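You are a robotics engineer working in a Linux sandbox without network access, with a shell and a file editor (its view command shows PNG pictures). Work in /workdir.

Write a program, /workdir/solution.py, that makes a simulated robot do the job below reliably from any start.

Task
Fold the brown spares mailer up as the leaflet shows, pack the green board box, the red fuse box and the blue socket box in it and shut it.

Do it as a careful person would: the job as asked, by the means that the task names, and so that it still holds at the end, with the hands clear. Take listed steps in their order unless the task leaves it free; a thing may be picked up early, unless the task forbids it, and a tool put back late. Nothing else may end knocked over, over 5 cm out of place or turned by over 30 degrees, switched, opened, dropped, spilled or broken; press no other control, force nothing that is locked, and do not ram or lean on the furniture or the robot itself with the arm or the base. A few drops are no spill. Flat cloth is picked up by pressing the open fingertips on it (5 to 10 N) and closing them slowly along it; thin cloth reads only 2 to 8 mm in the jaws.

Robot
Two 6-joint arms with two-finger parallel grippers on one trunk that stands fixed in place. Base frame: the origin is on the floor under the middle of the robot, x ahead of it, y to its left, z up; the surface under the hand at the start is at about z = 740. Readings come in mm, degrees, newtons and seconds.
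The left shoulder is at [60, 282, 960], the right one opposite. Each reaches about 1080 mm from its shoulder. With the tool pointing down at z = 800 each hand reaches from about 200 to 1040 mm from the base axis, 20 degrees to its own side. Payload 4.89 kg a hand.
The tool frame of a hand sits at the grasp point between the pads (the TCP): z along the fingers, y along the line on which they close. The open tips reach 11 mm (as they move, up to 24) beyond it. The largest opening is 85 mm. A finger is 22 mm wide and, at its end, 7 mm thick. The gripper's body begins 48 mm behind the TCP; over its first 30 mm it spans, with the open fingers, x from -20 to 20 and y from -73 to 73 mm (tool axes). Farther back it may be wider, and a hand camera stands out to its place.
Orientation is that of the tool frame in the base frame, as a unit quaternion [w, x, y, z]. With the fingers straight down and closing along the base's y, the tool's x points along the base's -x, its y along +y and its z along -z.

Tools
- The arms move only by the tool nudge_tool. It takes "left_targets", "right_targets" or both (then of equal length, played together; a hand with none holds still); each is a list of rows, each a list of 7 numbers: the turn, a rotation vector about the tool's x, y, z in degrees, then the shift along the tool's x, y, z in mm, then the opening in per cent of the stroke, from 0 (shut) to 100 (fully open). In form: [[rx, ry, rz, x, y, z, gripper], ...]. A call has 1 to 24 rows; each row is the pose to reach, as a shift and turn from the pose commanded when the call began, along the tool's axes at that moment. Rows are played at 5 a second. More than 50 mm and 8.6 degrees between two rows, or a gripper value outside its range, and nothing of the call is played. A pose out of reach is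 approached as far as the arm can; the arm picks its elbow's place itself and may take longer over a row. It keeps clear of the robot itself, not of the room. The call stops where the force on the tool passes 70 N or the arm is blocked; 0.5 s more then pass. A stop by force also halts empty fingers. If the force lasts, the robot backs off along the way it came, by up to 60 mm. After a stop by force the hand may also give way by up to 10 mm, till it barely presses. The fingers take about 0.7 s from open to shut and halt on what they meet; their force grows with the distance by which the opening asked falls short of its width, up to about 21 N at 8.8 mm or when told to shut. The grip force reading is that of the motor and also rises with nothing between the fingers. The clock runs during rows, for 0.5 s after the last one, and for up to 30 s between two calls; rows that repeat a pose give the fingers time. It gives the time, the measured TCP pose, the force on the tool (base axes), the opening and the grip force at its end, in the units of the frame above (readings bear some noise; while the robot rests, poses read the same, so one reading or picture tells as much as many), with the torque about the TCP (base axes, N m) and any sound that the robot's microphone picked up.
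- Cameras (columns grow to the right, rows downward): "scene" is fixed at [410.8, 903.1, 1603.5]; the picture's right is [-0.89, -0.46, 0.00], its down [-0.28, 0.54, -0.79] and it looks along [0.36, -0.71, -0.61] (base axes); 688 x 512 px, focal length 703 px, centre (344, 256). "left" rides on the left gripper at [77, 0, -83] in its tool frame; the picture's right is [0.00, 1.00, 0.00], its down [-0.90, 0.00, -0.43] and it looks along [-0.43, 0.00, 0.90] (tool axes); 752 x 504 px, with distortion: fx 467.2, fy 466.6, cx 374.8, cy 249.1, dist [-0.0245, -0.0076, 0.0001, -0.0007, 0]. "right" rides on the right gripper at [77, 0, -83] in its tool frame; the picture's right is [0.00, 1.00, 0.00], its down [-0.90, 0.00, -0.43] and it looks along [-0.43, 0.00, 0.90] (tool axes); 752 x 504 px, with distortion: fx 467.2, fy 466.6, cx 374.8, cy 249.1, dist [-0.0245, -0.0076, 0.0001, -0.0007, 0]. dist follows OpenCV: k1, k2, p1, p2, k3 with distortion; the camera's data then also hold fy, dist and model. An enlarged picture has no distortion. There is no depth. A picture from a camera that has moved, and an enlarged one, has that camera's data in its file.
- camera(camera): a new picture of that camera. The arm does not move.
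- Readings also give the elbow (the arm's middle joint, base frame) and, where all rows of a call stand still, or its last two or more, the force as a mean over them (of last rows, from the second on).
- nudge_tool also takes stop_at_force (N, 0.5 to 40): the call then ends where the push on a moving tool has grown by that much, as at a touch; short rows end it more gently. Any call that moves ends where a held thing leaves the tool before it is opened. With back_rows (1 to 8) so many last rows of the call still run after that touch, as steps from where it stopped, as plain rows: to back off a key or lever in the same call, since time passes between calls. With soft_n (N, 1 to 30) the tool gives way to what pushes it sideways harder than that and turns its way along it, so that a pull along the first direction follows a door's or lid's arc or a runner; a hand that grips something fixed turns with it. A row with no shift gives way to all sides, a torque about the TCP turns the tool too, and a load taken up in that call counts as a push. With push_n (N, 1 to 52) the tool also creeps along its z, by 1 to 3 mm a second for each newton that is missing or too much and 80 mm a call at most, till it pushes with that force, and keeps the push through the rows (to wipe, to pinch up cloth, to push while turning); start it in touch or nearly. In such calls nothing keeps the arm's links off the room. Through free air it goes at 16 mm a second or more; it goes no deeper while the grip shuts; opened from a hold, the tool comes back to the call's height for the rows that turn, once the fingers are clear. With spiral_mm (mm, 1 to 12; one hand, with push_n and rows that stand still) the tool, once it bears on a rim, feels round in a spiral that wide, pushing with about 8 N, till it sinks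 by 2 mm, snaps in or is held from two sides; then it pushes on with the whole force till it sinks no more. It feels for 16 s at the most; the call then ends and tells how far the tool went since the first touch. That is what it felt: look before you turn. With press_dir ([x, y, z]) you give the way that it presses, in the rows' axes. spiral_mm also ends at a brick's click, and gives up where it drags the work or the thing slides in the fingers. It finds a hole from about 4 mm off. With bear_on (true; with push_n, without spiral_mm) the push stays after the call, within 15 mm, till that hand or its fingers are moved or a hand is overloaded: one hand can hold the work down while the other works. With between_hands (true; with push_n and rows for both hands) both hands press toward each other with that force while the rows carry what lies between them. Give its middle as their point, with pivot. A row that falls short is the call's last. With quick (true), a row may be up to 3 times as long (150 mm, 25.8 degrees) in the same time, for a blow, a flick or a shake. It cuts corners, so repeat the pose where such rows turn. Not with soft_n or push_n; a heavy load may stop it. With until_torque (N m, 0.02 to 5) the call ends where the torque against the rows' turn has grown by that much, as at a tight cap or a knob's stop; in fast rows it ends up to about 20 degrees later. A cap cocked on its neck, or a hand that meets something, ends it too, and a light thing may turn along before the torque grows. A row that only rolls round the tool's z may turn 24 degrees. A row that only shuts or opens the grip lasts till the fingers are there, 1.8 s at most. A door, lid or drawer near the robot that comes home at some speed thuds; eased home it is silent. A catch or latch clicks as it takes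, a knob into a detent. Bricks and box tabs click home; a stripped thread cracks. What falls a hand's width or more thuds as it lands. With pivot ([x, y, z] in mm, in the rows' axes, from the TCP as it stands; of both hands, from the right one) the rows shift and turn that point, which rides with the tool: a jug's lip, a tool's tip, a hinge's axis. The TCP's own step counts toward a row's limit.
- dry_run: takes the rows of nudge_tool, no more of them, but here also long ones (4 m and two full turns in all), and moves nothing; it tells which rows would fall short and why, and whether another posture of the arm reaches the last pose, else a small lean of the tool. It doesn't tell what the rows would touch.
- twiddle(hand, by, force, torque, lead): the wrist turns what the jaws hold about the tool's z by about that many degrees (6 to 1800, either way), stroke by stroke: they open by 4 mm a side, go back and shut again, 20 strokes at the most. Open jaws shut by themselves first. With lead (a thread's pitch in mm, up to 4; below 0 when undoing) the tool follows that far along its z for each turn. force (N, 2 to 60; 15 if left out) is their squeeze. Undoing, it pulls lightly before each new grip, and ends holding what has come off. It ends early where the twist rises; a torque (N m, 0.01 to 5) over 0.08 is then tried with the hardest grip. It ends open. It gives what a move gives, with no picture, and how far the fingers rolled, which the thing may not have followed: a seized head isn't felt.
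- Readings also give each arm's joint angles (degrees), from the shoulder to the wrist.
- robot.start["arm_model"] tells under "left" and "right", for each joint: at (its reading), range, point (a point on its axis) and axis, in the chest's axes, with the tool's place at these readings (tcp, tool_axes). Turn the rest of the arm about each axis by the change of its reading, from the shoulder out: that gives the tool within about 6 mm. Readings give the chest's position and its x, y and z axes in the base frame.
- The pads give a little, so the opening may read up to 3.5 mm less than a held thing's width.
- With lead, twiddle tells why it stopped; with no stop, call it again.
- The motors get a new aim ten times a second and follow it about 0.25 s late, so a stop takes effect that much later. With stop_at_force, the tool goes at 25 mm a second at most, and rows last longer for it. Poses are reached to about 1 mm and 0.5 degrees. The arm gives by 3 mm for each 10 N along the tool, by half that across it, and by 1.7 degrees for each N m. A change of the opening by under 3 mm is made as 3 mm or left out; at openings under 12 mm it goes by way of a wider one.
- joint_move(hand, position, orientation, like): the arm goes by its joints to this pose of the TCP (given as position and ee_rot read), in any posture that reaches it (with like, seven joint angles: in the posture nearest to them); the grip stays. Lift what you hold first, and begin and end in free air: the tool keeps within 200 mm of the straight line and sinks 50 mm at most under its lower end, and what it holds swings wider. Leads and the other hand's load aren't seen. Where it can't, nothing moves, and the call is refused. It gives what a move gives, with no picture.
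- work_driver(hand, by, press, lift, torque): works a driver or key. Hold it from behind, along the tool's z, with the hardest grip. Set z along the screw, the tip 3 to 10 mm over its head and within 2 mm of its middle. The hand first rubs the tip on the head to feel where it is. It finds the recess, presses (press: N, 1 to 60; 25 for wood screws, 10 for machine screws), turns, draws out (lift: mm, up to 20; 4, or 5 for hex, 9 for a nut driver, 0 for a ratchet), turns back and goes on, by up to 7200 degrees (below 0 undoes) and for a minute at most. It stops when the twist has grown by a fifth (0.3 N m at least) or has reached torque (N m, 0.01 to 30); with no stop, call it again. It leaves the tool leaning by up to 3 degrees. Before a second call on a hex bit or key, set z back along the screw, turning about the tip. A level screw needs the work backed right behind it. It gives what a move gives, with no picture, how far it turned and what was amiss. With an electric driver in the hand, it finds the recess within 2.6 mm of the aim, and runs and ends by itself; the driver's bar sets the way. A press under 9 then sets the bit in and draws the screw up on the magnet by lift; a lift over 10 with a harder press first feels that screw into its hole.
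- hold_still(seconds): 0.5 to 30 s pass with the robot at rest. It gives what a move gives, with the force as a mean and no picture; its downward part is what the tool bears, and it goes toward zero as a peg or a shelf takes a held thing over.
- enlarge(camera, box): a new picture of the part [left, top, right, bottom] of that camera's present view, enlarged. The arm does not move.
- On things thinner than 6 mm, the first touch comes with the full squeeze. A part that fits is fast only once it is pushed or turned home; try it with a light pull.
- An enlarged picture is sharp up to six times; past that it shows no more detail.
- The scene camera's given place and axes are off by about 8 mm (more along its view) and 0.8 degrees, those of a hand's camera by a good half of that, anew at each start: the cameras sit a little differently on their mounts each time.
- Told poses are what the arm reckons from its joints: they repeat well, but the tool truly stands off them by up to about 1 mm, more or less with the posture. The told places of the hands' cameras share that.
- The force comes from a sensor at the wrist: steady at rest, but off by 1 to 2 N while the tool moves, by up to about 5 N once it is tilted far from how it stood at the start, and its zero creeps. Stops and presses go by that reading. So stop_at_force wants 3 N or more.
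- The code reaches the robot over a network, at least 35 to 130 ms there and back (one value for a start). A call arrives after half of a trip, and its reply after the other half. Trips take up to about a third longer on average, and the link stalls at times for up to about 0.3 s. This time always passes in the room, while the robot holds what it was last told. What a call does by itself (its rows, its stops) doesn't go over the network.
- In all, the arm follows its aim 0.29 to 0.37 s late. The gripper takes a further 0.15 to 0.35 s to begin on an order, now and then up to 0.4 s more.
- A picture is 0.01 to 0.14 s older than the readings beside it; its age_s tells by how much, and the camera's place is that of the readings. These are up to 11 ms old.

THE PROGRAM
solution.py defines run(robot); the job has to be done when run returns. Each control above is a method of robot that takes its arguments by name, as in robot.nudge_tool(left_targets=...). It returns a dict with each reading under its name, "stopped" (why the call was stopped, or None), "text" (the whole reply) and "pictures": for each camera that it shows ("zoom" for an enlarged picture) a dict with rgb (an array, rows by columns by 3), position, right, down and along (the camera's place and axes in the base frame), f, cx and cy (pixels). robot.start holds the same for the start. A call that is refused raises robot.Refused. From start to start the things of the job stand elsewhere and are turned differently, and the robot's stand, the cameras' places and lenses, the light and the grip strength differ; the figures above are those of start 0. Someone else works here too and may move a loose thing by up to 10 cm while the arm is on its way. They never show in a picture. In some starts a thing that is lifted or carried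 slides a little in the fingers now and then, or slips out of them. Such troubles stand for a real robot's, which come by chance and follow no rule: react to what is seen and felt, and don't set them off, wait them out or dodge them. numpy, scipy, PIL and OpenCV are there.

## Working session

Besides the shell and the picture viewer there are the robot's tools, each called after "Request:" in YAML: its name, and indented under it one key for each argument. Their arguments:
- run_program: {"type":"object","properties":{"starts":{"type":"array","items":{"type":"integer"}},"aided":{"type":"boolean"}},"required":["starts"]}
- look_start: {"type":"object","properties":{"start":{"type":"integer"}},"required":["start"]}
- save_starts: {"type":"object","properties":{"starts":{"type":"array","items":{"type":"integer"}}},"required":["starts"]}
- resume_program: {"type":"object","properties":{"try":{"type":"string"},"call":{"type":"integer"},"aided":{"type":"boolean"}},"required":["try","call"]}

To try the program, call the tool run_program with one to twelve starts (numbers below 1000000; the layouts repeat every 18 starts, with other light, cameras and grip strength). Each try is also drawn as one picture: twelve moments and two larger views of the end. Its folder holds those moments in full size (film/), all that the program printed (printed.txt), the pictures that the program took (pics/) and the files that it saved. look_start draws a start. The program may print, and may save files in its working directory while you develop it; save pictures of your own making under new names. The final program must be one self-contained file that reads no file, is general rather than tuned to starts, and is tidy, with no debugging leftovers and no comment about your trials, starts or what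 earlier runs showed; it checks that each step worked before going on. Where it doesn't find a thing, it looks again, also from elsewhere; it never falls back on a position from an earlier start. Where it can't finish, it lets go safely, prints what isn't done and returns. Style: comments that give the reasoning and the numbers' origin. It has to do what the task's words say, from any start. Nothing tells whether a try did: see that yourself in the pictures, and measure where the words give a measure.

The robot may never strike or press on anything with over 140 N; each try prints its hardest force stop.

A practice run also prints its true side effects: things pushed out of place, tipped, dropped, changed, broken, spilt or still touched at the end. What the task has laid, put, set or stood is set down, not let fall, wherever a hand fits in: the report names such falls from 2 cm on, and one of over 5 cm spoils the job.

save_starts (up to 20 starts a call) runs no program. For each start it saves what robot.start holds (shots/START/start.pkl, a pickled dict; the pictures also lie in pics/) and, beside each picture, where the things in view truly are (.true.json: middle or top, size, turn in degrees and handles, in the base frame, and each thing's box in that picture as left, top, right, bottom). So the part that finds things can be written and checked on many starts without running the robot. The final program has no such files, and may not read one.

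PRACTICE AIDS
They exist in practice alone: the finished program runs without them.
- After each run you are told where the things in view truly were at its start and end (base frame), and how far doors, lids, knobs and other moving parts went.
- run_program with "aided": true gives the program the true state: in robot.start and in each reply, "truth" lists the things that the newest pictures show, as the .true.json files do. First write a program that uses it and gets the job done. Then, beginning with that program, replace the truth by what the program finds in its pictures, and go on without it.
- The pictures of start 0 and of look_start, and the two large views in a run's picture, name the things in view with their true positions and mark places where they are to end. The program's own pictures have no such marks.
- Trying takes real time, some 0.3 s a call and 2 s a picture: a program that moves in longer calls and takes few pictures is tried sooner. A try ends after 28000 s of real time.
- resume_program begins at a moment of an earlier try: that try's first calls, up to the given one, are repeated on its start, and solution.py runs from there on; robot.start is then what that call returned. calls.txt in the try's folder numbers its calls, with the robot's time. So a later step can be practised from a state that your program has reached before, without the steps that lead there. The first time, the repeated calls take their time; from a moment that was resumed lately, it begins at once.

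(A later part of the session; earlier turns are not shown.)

```bash
cd /workdir; ls; ls dev; cat dev/p1_base.py
```

```text
__pycache__
dev
pics
runs
shots
solution.py
start0
e1.py
e2.py
f.sh
geo.py
l.sh
lib0.py
lib1.py
m.py
mk.sh
p1_base.py
s1.py
s2.py
sheet.py
util.py
"""Fold the spares mailer, pack three boxes in it and shut it.

Flat card cannot be pinched off a bench, so the blank is slid to the bench's
front edge, where a finger gets under its panels.  One hand holds while the
other folds.  Card springs back to a good half of the angle it was held at, so
whatever must stand by itself is overfolded and held for some seconds.

Lengths are in mm, angles in degrees.  The mailer's frame has its origin on the
bench under the middle of the floor panel, X to the right along the long walls,
Y toward the lid and Z up.  A side is +1 (right) or -1 (left); each hand works
on its own side, so most moves are written once and mirrored.
"""
import math
from collections import namedtuple

import cv2
import numpy as np
from scipy.spatial.transform import Rotation

BENCH_Z = 740.0                      # from the robot's description
SIDES = (-1, 1)
HAND = {-1: "left", 1: "right"}
DOWN, FRONT = (0, 0, -1), (0, -1, 0)
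OPEN = 85.0                          # the jaws' stroke


class GiveUp(Exception):
    """A step failed and cannot be mended."""


# ------------------------------------------------------------------ geometry

def sind(a):
    return math.sin(math.radians(a))


def cosd(a):
    return math.cos(math.radians(a))


def wrap(a, period=360):
    return (a + period / 2) % period - period / 2


def unit(v):
    v = np.asarray(v, float)
    return v / np.linalg.norm(v, axis=-1, keepdims=True)


def turn(axis, angle):
    return Rotation.from_rotvec(unit(axis) * math.radians(angle)).as_matrix()


def lean(side, angle):
    """Direction of fingers whose wrist leans out to that side."""
    return np.array([-side * sind(angle), 0, -cosd(angle)])


def tip_reach(width):
    """How far the tips stand beyond the TCP: 24 mm shut, 11 mm open, on a 57 mm link."""
    return math.sqrt(57 ** 2 - (width / 2 - 6) ** 2) - 32.7


Pose = namedtuple("Pose", "tcp axes width")


class Frame:
    """A place and heading on the bench."""

    def __init__(self, x, y, yaw):
        self.x, self.y, self.yaw = float(x), float(y), float(yaw)
        self.origin = np.array([x, y, BENCH_Z], float)
        self.axes = turn((0, 0, 1), yaw)

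    def world(self, points):
        return np.asarray(points, float) @ self.axes.T + self.origin

    def local(self, points):
        return (np.asarray(points, float) - self.origin) @ self.axes

    def moved(self, dx, dy, dyaw=0):
        return Frame(*self.world((dx, dy, 0))[:2], self.yaw + dyaw)

    def pose(self, tip, along, camera=FRONT, width=0):
        """Hand pose from the point between the fingertips, the fingers'
        direction and the side on which the hand's camera stands out."""
        z = unit(along)
        x = unit(np.asarray(camera, float) - z * (z @ camera))
        axes = self.axes @ np.column_stack([x, np.cross(z, x), z])
        return Pose(self.world(tip) - axes[:, 2] * tip_reach(width), axes, width)


# --------------------------------------------------------------- the mailer
# The die-cut's outline and creases, measured in pictures of the flat blank.

CARD = 3.0                           # thickness; creases hinge in its middle
WALL_Y, SIDE_X, EAR_X, WING_X = 54.0, 93.0, 90.0, 82.0
WALL_TOP, LID_LENGTH = 62.5, 104.7
BALANCE_Y = 56.0                     # centre of the flat blank's area

Panel = namedtuple("Panel", "parent crease axis outline")


def rectangle(x0, x1, y0, y1):
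    return [(x0, y0), (x1, y0), (x1, y1), (x0, y1)]


def die_cut():
    """The panels by name, each after the one it hangs on."""
    tuck = [(78.5, 219.7), (78.5, 256), (75.8, 266), (68.5, 273.3), (58.5, 276)]
    ear = [(90, 57.5), (138, 57), (140.5, 60), (140.5, 98), (115, 112), (90, 113)]
    wing = [(82, 117.5), (97, 121), (110, 130), (122, 143), (135, 164), (135, 195), (82, 213)]
    panels = {
        "floor": Panel(None, None, None, rectangle(-93, 93, -54, 54)),
        "front": Panel("floor", (0, -54), (-1, 0, 0), rectangle(-90.5, 90.5, -115, -54)),
        "back": Panel("floor", (0, 54), (1, 0, 0), rectangle(-90.5, 90.5, 54, 115)),
        "lid": Panel("back", (0, 115), (1, 0, 0), rectangle(-82.5, 82.5, 115, 219.7)),
        "tuck": Panel("lid", (0, 219.7), (1, 0, 0), tuck + [(-x, y) for x, y in tuck[::-1]]),
    }
    for side in SIDES:
        for name, parent, outline in (
                ("front ear", "front", [(x, -y) for x, y in ear]),
                ("back ear", "back", ear),
                ("outer", "floor", rectangle(93, 154.3, -55, 55)),
                ("top", ("outer", side), rectangle(154.3, 161.1, -54, 54)),
                ("inner", ("top", side), [(161.1, -52.5), (221, -49), (221, 49), (161.1, 52.5)]),
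                ("wing", "lid", wing)):
            panels[name, side] = Panel(parent, (side * outline[0][0], 0), (0, -side, 0),
                                       [(side * x, y) for x, y in outline])
    return panels


PANELS = die_cut()


def folded(frame, angles):
    """Each panel's (axes, origin) in the base frame with the creases at these angles."""
    places = {}
    for name, panel in PANELS.items():
        if panel.parent is None:
            places[name] = frame.axes, frame.world((0, 0, CARD / 2))
            continue
        axes, origin = places[panel.parent]
        crease = np.array([*panel.crease, 0])
        bend = turn(panel.axis, angles.get(name, 0))
        places[name] = axes @ bend, origin + axes @ (crease - bend @ crease)
    return places


Item = namedtuple("Item", "name size tint")
# Sizes are measured in the pictures; the tint weighs the logs of red, green and blue.
GREEN = Item("green board box", (75, 46, 16), (-1, 1, 0))
RED = Item("red fuse box", (50, 34, 16), (1, -1, 0))
BLUE = Item("blue socket box", (55, 36, 16), (-1, 0, 1))
ITEMS = (GREEN, RED, BLUE)
BROWN = (1, 0, -1)
```

```bash
cd /workdir; cat dev/lib0.py dev/lib1.py; cat dev/s1.py dev/s2.py; cat dev/m.py; cat dev/mk.sh dev/f.sh dev/l.sh
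```

```text
import numpy as np, json, math, cv2
from scipy.spatial.transform import Rotation as Rot
np.set_printoptions(precision=1, suppress=True, linewidth=200)
HANDS=('left','right')
DOWN=np.diag([-1.,1,-1])
def rot(axis,deg):
    a={'x':[1,0,0],'y':[0,1,0],'z':[0,0,1]}[axis] if isinstance(axis,str) else axis
    a=np.array(a,float)
    return Rot.from_rotvec(a/np.linalg.norm(a)*np.radians(deg)).as_matrix()
def quat(R):
    q=Rot.from_matrix(R).as_quat(); return [float(q[3]),float(q[0]),float(q[1]),float(q[2])]
def unit(v):
    v=np.array(v,float); return v/np.linalg.norm(v)
def frame(z,x):
    z=unit(z); x=np.array(x,float); x=unit(x-z*(x@z)); return np.c_[x,np.cross(z,x),z]
class Bot:
    def __init__(s,robot):
        s.robot=robot; s.r=robot.start; s.cmd={}; s.grip={}; s.T={}
        for h in HANDS:
            s.cmd[h]=s.pose(h); s.grip[h]=min(100,max(0,round(s.r[h+'_grip_width']/0.85)))
            if s.grip[h]<3: s.grip[h]=0
        s.note(s.r)
    def note(s,r):
        t=r.get('truth')
        if t:
            s.live=[x['name'].replace('brown spares mailer ','') for x in t]
            for x in t: s.T[x['name'].replace('brown spares mailer ','')]=x
    def pose(s,h):
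        q=s.r[h+'_ee_rot']
        return np.array(s.r[h+'_position'],float), Rot.from_quat([q[1],q[2],q[3],q[0]]).as_matrix()
    def force(s,h): return np.array(s.r[h+'_wrist_force'])
    def sync(s,h): s.cmd[h]=s.pose(h)
    def rows(s,paths,step,turn):
        n=len(next(iter(paths.values())))
        cur={h:(*s.cmd[h],s.grip[h]) for h in paths}; out={h:[] for h in paths}
        for i in range(n):
            k=1; tg={}
            for h in paths:
                w=paths[h][i]; p0,R0,g0=cur[h]
                p=p0 if w[0] is None else np.array(w[0],float); R=R0 if w[1] is None else w[1]
                g=w[2] if len(w)>2 and w[2] is not None else g0
                rv=Rot.from_matrix(R0.T@R).as_rotvec()
                tg[h]=(p,R,g,rv)
                k=max(k,math.ceil(np.linalg.norm(p-p0)/step-1e-6),math.ceil(np.degrees(np.linalg.norm(rv))/turn-1e-6))
            for h in paths:
                p0,R0,g0=cur[h]; p,R,g,rv=tg[h]
                for j in range(1,k+1):
                    out[h].append((p0+(p-p0)*j/k,R0@Rot.from_rotvec(rv*j/k).as_matrix(),g))
                cur[h]=(p,R,g)
        return out
    def rel(s,h,rows):
        p0,R0=s.cmd[h]
        return [[*map(float,np.degrees(Rot.from_matrix(R0.T@R).as_rotvec())),*map(float,R0.T@(p-p0)),float(g)] for p,R,g in rows]
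    def go(s,paths,step=40,turn=8,**kw):
        out=s.rows(paths,step,turn); n=len(next(iter(out.values())))
        for a in range(0,n,24):
            args={h+'_targets':s.rel(h,out[h][a:a+24]) for h in out}
            s.r=s.robot.nudge_tool(**args,**kw); s.note(s.r)
            for h in out:
                p,R,g=out[h][a:a+24][-1]; s.cmd[h]=(p,R); s.grip[h]=g
            if s.r['stopped']:
                for h in out: s.sync(h)
                return s.r['stopped']
        return None
    def wait(s,t): s.r=s.robot.hold_still(seconds=t); s.note(s.r)
    def dry(s,paths):
        out=s.rows(paths,4000,720)
        return s.robot.dry_run(**{h+'_targets':s.rel(h,out[h]) for h in out})['text']
    def jm(s,h,p,R,**kw):
        s.r=s.robot.joint_move(hand=h,position=[float(x) for x in p],orientation=quat(R),**kw); s.note(s.r)
        s.cmd[h]=(np.array(p,float),R)
    def pic(s,c,box=None):
        r=s.robot.camera(camera=c) if box is None else s.robot.enlarge(camera=c,box=[int(b) for b in box])
        s.note(r); return r['pictures'][c if box is None else 'zoom']
    def angles(s):
        return ' '.join('%s=%.0f'%(''.join(w[0] for w in n.split()) if ' ' in n else n,t['now']) for n,t in sorted(s.T.items()) if 'now' in t and n in s.live and abs(t['now'])>.6)
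def project(cam,P):
    P=np.atleast_2d(P)-cam['position']
    z=P@cam['along']; x=P@cam['right']/z; y=P@cam['down']/z
    if 'dist' in cam:
        k1,k2,p1,p2,k3=cam['dist']; r2=x*x+y*y; d=1+k1*r2+k2*r2**2+k3*r2**3
        x,y=x*d+2*p1*x*y+p2*(r2+2*x*x), y*d+p1*(r2+2*y*y)+2*p2*x*y
    return np.c_[cam['cx']+cam['f']*x,cam['cy']+cam.get('fy',cam['f'])*y]
class Blank:
    def __init__(s,b):
        m=b.T['brown spares mailer']; a=m['yaw']
        s.R=rot('z',a); s.O=np.array([m['centre'][0],m['centre'][1],740.])
    def w(s,p): return s.O+s.R@np.array(p,float)
    def l(s,p): return s.R.T@(np.array(p,float)-s.O)
    def tip(s,p,z,x,w=0,c=(0,0,0)):
        """pose with the tip centre (+c in tool axes) at p; w opening in mm"""
        R=s.R@frame(z,x); return (s.w(p)-R@(np.array(c,float)+[0,0,reach(w)]),R,w/.85)
def reach(w): return 24-56.7+math.sqrt(3249-(w/2-6)**2)
def sd(a): return math.sin(math.radians(a))
def cd(a): return math.cos(math.radians(a))
SCENE={}
def shot(b,B,half=260,c=(0,40,40)):
    if not SCENE: SCENE.update(b.pic('scene'))
    cam=SCENE; P=B.w(c); u=project(cam,P)[0]; r=half*cam['f']/np.linalg.norm(P-cam['position'])
    b.pic('scene',[max(0,u[0]-r),max(0,u[1]-r*.74),min(688,u[0]+r),min(512,u[1]+r*.74)])
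LOG=open('log.txt','w')
def log(*a): print(*a,file=LOG,flush=True)
def st(b,B,tag='',hs=HANDS):
    o='%-8s'%tag
    for h in hs:
        p,R=b.pose(h); w=b.r[h+'_grip_width']; o+='|%s %s F%s w%.0f'%(h[0],np.round(B.l(p+R[:,2]*reach(w))).astype(int),np.round(B.R.T@b.force(h)).astype(int),w)
    m=b.T['brown spares mailer']; c=B.l(m['centre'])
    extra=[l[:150] for l in b.r['text'].split('\n') if 'sound' in l or 'heard' in l or 'short' in l or 'click' in l]
    log(' '.join(o.split()).replace('[ ','['),(b.r['stopped'] or '')[:60], '|M %.0f %.0f %.0f y%.0f t%.0f|'%(*c,m['yaw'],m['tilt']), b.angles(), *extra)
DN=[0,0,-1]; FW=[0,-1,0]
def HAND(s): return 'right' if s>0 else 'left'
def lean(s,a): return [-s*sd(a),0,-cd(a)]
EDGE=585
def place(b):
    b.pic('scene'); B=Blank(b); xr=FW
    b.go({'right':[B.tip([0,56,120],DN,xr,85),B.tip([0,56,10],DN,xr,85)],'left':[([620,330,1000],None,0)]*2})
    b.go({'right':[B.tip([0,56,-3],DN,xr,85)]},step=3)
    B.R=rot('z',-90); B.O=np.array([EDGE+10,0,740.])
    b.go({'right':[B.tip([0,56,-3],DN,xr,85)]},step=8,turn=3)
    b.go({'right':[B.tip([0,56,80],DN,xr,85)]}); b.pic('scene'); st(b,B,'placed',['right'])
def back_wall(b,s=1):
    B=Blank(b); H=HAND(s); P=HAND(-s)
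    def hold(x,y,z): return B.tip([s*x,y,z],lean(s,45),FW)
    def lift(x,y,z): return B.tip([-s*x,y,z],lean(-s,55),FW)
    def arc(a,r=190): return lift(np.interp(a,[20,70],[60,40]),54+r*cd(a),1.5+r*sd(a))
    b.go({H:[hold(25,-100,60),hold(25,-100,15)],P:[lift(120,249,120),lift(110,249,14)]}); st(b,B,'ready')
    b.go({H:[hold(25,-100,-13)]},step=4); st(b,B,'tilt')
    b.go({P:[lift(60,249,14)]},step=10); st(b,B,'under')
    b.go({H:[hold(25,-100,25)]},step=5); st(b,B,'rel')
    b.go({H:[hold(10,5,30)]}); b.go({H:[hold(10,5,-6)]},step=5); st(b,B,'hold')
    for a0,a1 in ((10,40),(40,70)):
        b.go({P:[arc(a) for a in np.arange(a0,a1+1,5)]}); st(b,B,'a%d'%a1)
    b.go({P:[arc(a) for a in np.arange(70,24,-5)]}); st(b,B,'back')
    b.go({H:[hold(10,5,25),hold(150,5,25)]}); b.go({H:[hold(150,5,-8)]},step=5); st(b,B,'hold2')
    for a0,a1 in ((25,70),(70,100),(100,125),(125,135),(135,145)):
        b.go({P:[arc(a) for a in np.arange(a0,a1+1,5)]}); st(b,B,'a%d'%a1)
    b.wait(12); st(b,B,'held')
    b.go({P:[arc(a) for a in np.arange(145,64,-5)]}); st(b,B,'back')
    b.go({P:[lift(200,170,200)],H:[hold(150,5,40)]}); st(b,B,'done')
def front_wall(b,s=1):
    B=Blank(b); H=HAND(s); P=HAND(-s)
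    def hold(x,y,z): return B.tip([s*x,y,z],lean(s,45),FW)
    def push(y,z,x=-15): return B.tip([s*x,y,z],[0,sd(45),-cd(45)],FW,0,(-11,0,0))
    def arc(a,r=48): return push(-54-r*cd(a)-1.5*sd(a),1.5+r*sd(a)-1.5*cd(a))
    b.go({H:[hold(20,5,40)]*3,P:[B.tip([-s*250,0,200],DN,FW),push(-140,100,-120),push(-140,-12)]})
    b.go({H:[hold(20,5,-8)]},step=5); st(b,B,'hold')
    b.go({P:[push(-105,-12)]},step=10); st(b,B,'under')
    for a0,a1 in ((0,60),(60,100),(100,130),(130,140)):
        b.go({P:[arc(a) for a in np.arange(a0,a1+1,10)]},step=10); st(b,B,'a%d'%a1)
    b.wait(12); st(b,B,'held')
    b.go({P:[arc(a) for a in np.arange(140,59,-10)]+[push(-120,80)]},step=10); st(b,B,'back')
    b.go({H:[hold(20,5,100)]}); st(b,B,'done')

def pinch_pose(B,s,y=-54,z=25,w=0,up=0):
    zz=np.array(lean(s,30))
    return B.tip(np.array([s*25,y,z])-zz*up,zz,[s,0,0],w)
def pinch(b,s):
    B=Blank(b); H=HAND(s)
    b.go({H:[pinch_pose(B,s,-59,w=50,up=90),pinch_pose(B,s,-59,w=50)]},turn=12 if 0 else 8)
    b.go({H:[pinch_pose(B,s,-54,w=0)]*5},step=5); st(b,B,'pinch',[H])
def unpinch(b,B,s):
    H=HAND(s)
    b.go({H:[pinch_pose(B,s,-54,w=50)]*3+[pinch_pose(B,s,-59,w=50),pinch_pose(B,s,-59,w=50,up=100)]})
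def ear(b,B,s,e,wall,top=155):
    """s side, e=-1 front, +1 back"""
    P=HAND(s)
    def at(th,off=0,r=None,d=(0,0,0)):
        r=r or np.interp(th,[40,80,140],[35,30,40]); hgt=np.interp(th,[0,100],[28,22]); wl=wall
        n=np.array([sd(th),-cd(th)]); q=r*np.array([cd(th),sd(th)])+n*(1.5+off+11*abs(n[1])+5*abs(n[0]))
        y=54+hgt*cd(wl)-q[1]*sd(wl); z=1.5+hgt*sd(wl)+q[1]*cd(wl)
        az=np.interp(th,[40,110],[0,20 if e>0 else 0]); ln=58 if e>0 else 50
        return B.tip(np.array([s*(90+q[0]+d[0]),e*y+d[1],z+d[2]]),[-s*sd(ln)*cd(az),sd(ln)*sd(az),-cd(ln)],[-s*sd(az),-cd(az),0])
    b.go({P:[at(0,14,d=(70,0,60)),at(0,14,d=(35,0,10)),at(0,14)]})
    for a0,a1 in ((0,90),(95,top)):
        b.go({P:[at(a) for a in np.arange(a0,a1+1,10)]},step=10); st(b,B,'e%d'%a1,[P])
    b.wait(5)
    b.go({P:[at(a,r=40) for a in np.arange(top,69,-15)]+[at(70,r=45,d=(50,0,30))]},step=12); st(b,B,'back',[P])
def ears(b,s):
    pinch(b,-s); B=Blank(b)
    ear(b,B,s,1,80); ear(b,B,s,-1,90)
    return B
def Tp(B,s,x,y,z,ln=45,w=0):
    """(x,z): inner tip edge of the inner finger"""
    zz=np.array(lean(s,ln)); out=np.array([s*cd(ln),0,-sd(ln)])
    return B.tip(np.array([s*x,y,z])+out*w/2,zz,FW,w)
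def ear_pose(B,s,zc,w=0,up=0,yc=0,ln=35):
    u=np.array([0,sd(ln),-cd(ln)])
    return B.tip(np.array([s*90.5,yc,zc])+u*(18.5-up),u,FW,w)
def hold_ears(b,B,s):
    H=HAND(s)
    b.go({H:[ear_pose(B,s,41,40,up=90),ear_pose(B,s,41,40,up=50)]}); b.go({H:[ear_pose(B,s,41,40)]},step=15)
    b.go({H:[ear_pose(B,s,41,0)]*4}); st(b,B,'ears',[H])
    for z in (35,29,23):
        b.go({H:[ear_pose(B,s,z,0)]},step=2); st(b,B,'down%d'%z,[H])
    b.go({H:[ear_pose(B,s,25,0)]},step=2); st(b,B,'ease',[H])
def side(b,B,s):
    P=HAND(s); H=HAND(-s)
    def T(*a): return Tp(B,s,*a)
    b.go({P:[T(270,-47,60),T(245,-47,-38),T(210,-47,-38)]},step=20); st(b,B,'under')
    def up(a):
        y=np.interp(a,[30,80],[-47,-8])
        if a<=45: return T(93+129*cd(a)+1.5*sd(a)-(30-13)*.707,y,1.5+129*sd(a)-1.5*cd(a)-(30+13)*.707)
        o=1.5+np.interp(a,[45,70],[13,6])
        return T(93+99*cd(a)+o*sd(a),y,1.5+99*sd(a)-o*cd(a))
    for a0,a1 in ((0,40),(40,90)):
        b.go({P:[up(a) for a in np.arange(a0,a1+1,5)]},step=15); st(b,B,'u%d'%a1)
    Y=-8
    b.go({P:[T(x,Y,*q) for x,*q in [(88,100,35,20),(78,97,25,40),(68,90,15,50),(61,80,5,55),(62,68,0,55)]]},step=6); st(b,B,'flat')
    for x,*q in [(64,56,0,48),(63,44,0,42),(62,30,0,36),(63,16,0,33),(71,16,0,25),(79,18,0,17)]:
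        b.go({P:[T(x,Y,*q)]*2},step=5); st(b,B,'c%d'%q[2],[P])
    b.go({P:[T(89.6,Y,22,0,0)]*4},step=2); st(b,B,'shut')
    for z in (14,8,2):
        b.go({P:[T(89.6,Y,z,0,0)]},step=2); st(b,B,'drag%d'%z,[P])
    b.go({P:[T(89.6,Y,11,0,0)]},step=2); st(b,B,'ease',[P])

def nudge_back(b,B,s):
    P=HAND(s)
    def T(x,a,r=135): return B.tip([s*x,54+r*cd(a)+13*sd(a),1.5+r*sd(a)-13*cd(a)],lean(s,58),FW)
    b.go({P:[T(175,100,60),T(175,62),T(105,62)]}); b.go({P:[T(105,a) for a in (70,80,90,94)]},step=10); st(b,B,'nudge',[P])
    b.go({P:[T(105,a) for a in (90,85,80,75,70,65)]+[T(175,65)]},step=12); st(b,B,'back',[P])
def tuck_pose(B,s,w=0,up=0,tau=0,x=25):
    u=np.array([0,-sd(tau),cd(tau)])
    return B.tip(np.array([s*x,55,167.2])+u*(14+up),-u,[s,0,0],w)
def wing(b,B,s,top=165):
    P=HAND(s); H=HAND(-s)
    b.go({H:[tuck_pose(B,-s,50,90),tuck_pose(B,-s,50,50)]}); b.go({H:[tuck_pose(B,-s,50)]},step=15); b.go({H:[tuck_pose(B,-s,0)]*4}); st(b,B,'tuck',[H])
    def at(th,off=0,r=38,d=(0,0,0)):
        n=np.array([sd(th),-cd(th)]); q=r*np.array([cd(th),sd(th)])+n*(1.5+off+11*abs(n[1])+5*abs(n[0]))
        return B.tip(np.array([s*(82+q[0]+d[0]),55-q[1]+d[1],122+d[2]]),lean(s,58),FW)
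    b.go({P:[at(0,14,d=(80,0,40)),at(0,14,d=(35,0,10)),at(0,14)]})
    for a0,a1 in ((0,40),(45,90),(95,top)):
        b.go({P:[at(a) for a in np.arange(a0,a1+1,10)]},step=10); st(b,B,'w%d'%a1,[P])
    b.wait(8)
    b.go({P:[at(a,r=40) for a in np.arange(top,69,-15)]+[at(70,r=45,d=(70,0,30))]},step=12); st(b,B,'back',[P])
def top_pose(B,s,dz,w=70):
    zz=np.array(lean(s,25))
    return B.tip(np.array([s*99,0,63.5+dz])-np.array([0,0,4.5*sd(25)]),zz,[s,0,0],w)
def vee(B,s,th,tau,r=35,x=20,th0=38):
    """open jaws over the ridge: front tip on the tuck, back tip on the lid"""
    t=min(th,th0); hinge=np.array([0,55,62.5])
    ridge=np.array([-104.7*sd(t),104.7*cd(t)]); a=t+tau
    f=ridge+r*np.array([-sd(a),cd(a)])+1.5*np.array([-cd(a),-sd(a)])
    D=ridge[1]-f[1]; yb=ridge[0]+max(D,0)*math.tan(math.radians(t))+1.5/cd(t)
    w=yb-f[0]; Q=rot('x',th-t)
    return B.tip(hinge+Q@[s*x,f[0]+w/2,f[1]],Q@DN,[s,0,0],w)
def onlid(B,s,th,w,ln=0,a=62,x=20,dz=0):
    """back fingertip on the lid"""
    Q=rot('x',ln)
    return B.tip(np.array([s*x,55-a*sd(th)+1.5*cd(th),62.5+a*cd(th)+1.5*sd(th)+dz])+Q@[0,-w/2,0],Q@DN,[s,0,0],w)
def shut(b,B,s):
    P=HAND(s); H=HAND(-s)
    b.go({H:[top_pose(B,-s,60),top_pose(B,-s,8)]}); b.go({H:[top_pose(B,-s,-8)]},step=3); st(b,B,'top',[H])
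    for a0,a1 in ((5,30),(30,90)):
        b.go({P:[tuck_pose(B,s,0,0,a) for a in np.arange(a0,a1+1,5)]}); st(b,B,'t%d'%a1)
    b.wait(3)
    b.go({P:[tuck_pose(B,s,25,0,90)]*3+[tuck_pose(B,s,25,0,55),tuck_pose(B,s,25,70,55)]}); st(b,B,'rel',[P])
    def J(y,z,w): return B.tip([s*20,y+w/2,z],DN,[s,0,0],w)
    b.go({P:[J(15,260,60)]}); b.go({P:[J(20,215,60)]}); st(b,B,'over',[P])
    for y,z,w in ((20,190,55),(17,175,52),(17,163,48),(19,152,42)):
        b.go({P:[J(y,z,w)]},step=6); st(b,B,'z%d'%z,[P])
    for th in (10,20,30,40,48,54,58,62,67):
        b.go({P:[vee(B,s,th-3,114),vee(B,s,th,114)]},step=5); st(b,B,'v%d'%th)
    for th,w,ln in ((68,48,15),(70,60,0),(78,75,0),(86,75,0),(90,75,0)):
        b.go({P:[onlid(B,s,th,w,ln)]*2},step=4); st(b,B,'p%d'%th,[P])
    b.go({P:[onlid(B,s,90,75,dz=-3)]},step=2); b.wait(10); st(b,B,'home',[P])
    b.go({P:[onlid(B,s,90,75,dz=15)]},step=3); st(b,B,'off',[P])
    b.go({P:[onlid(B,s,90,75,dz=150)],H:[top_pose(B,-s,150)]}); b.wait(10); st(b,B,'clear')
def run(robot):
    b=Bot(robot); b.grip['right']=0; b.pic('scene'); B=Blank(b); 
    b.go({'left':[B.tip([-250,-60,220],[sd(55),0.3,-cd(55)],[-1,0,0])]}); b.pic('left'); log([n for n in b.live if 'lid' in n or 'tuck' in n])
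    shut(b,B,1); b.go({'right':[([450,-350,1050],DOWN)]}); shot(b,B,150); st(b,B,'end')
#!/bin/bash
# usage: mk.sh file1 file2 ... -> solution.py
cd /workdir/dev; cat "$@" > /workdir/solution.py; python3 -m py_compile /workdir/solution.py
#!/bin/bash
# f.sh N grep-regex : filtered logs of the N newest runs
cd /workdir; for R in $(ls -dt runs/* | head -$1 | tac); do echo "== $R"; grep -E "$2" $R/log.txt | sed -E 's/ [a-z]+=-?[012]\b//g; s/ w0//g; s/ t0//; s/  +/ /g' | sed -E "${3:-s/x/x/}"; done
#!/bin/bash
cd /workdir; R=$(ls -dt runs/* | head -1); tail -n +${1:-1} $R/log.txt; python3 dev/sheet.py $R "${2:-*zoom}" ${3:-3} ${4:-500} $5 $6
```

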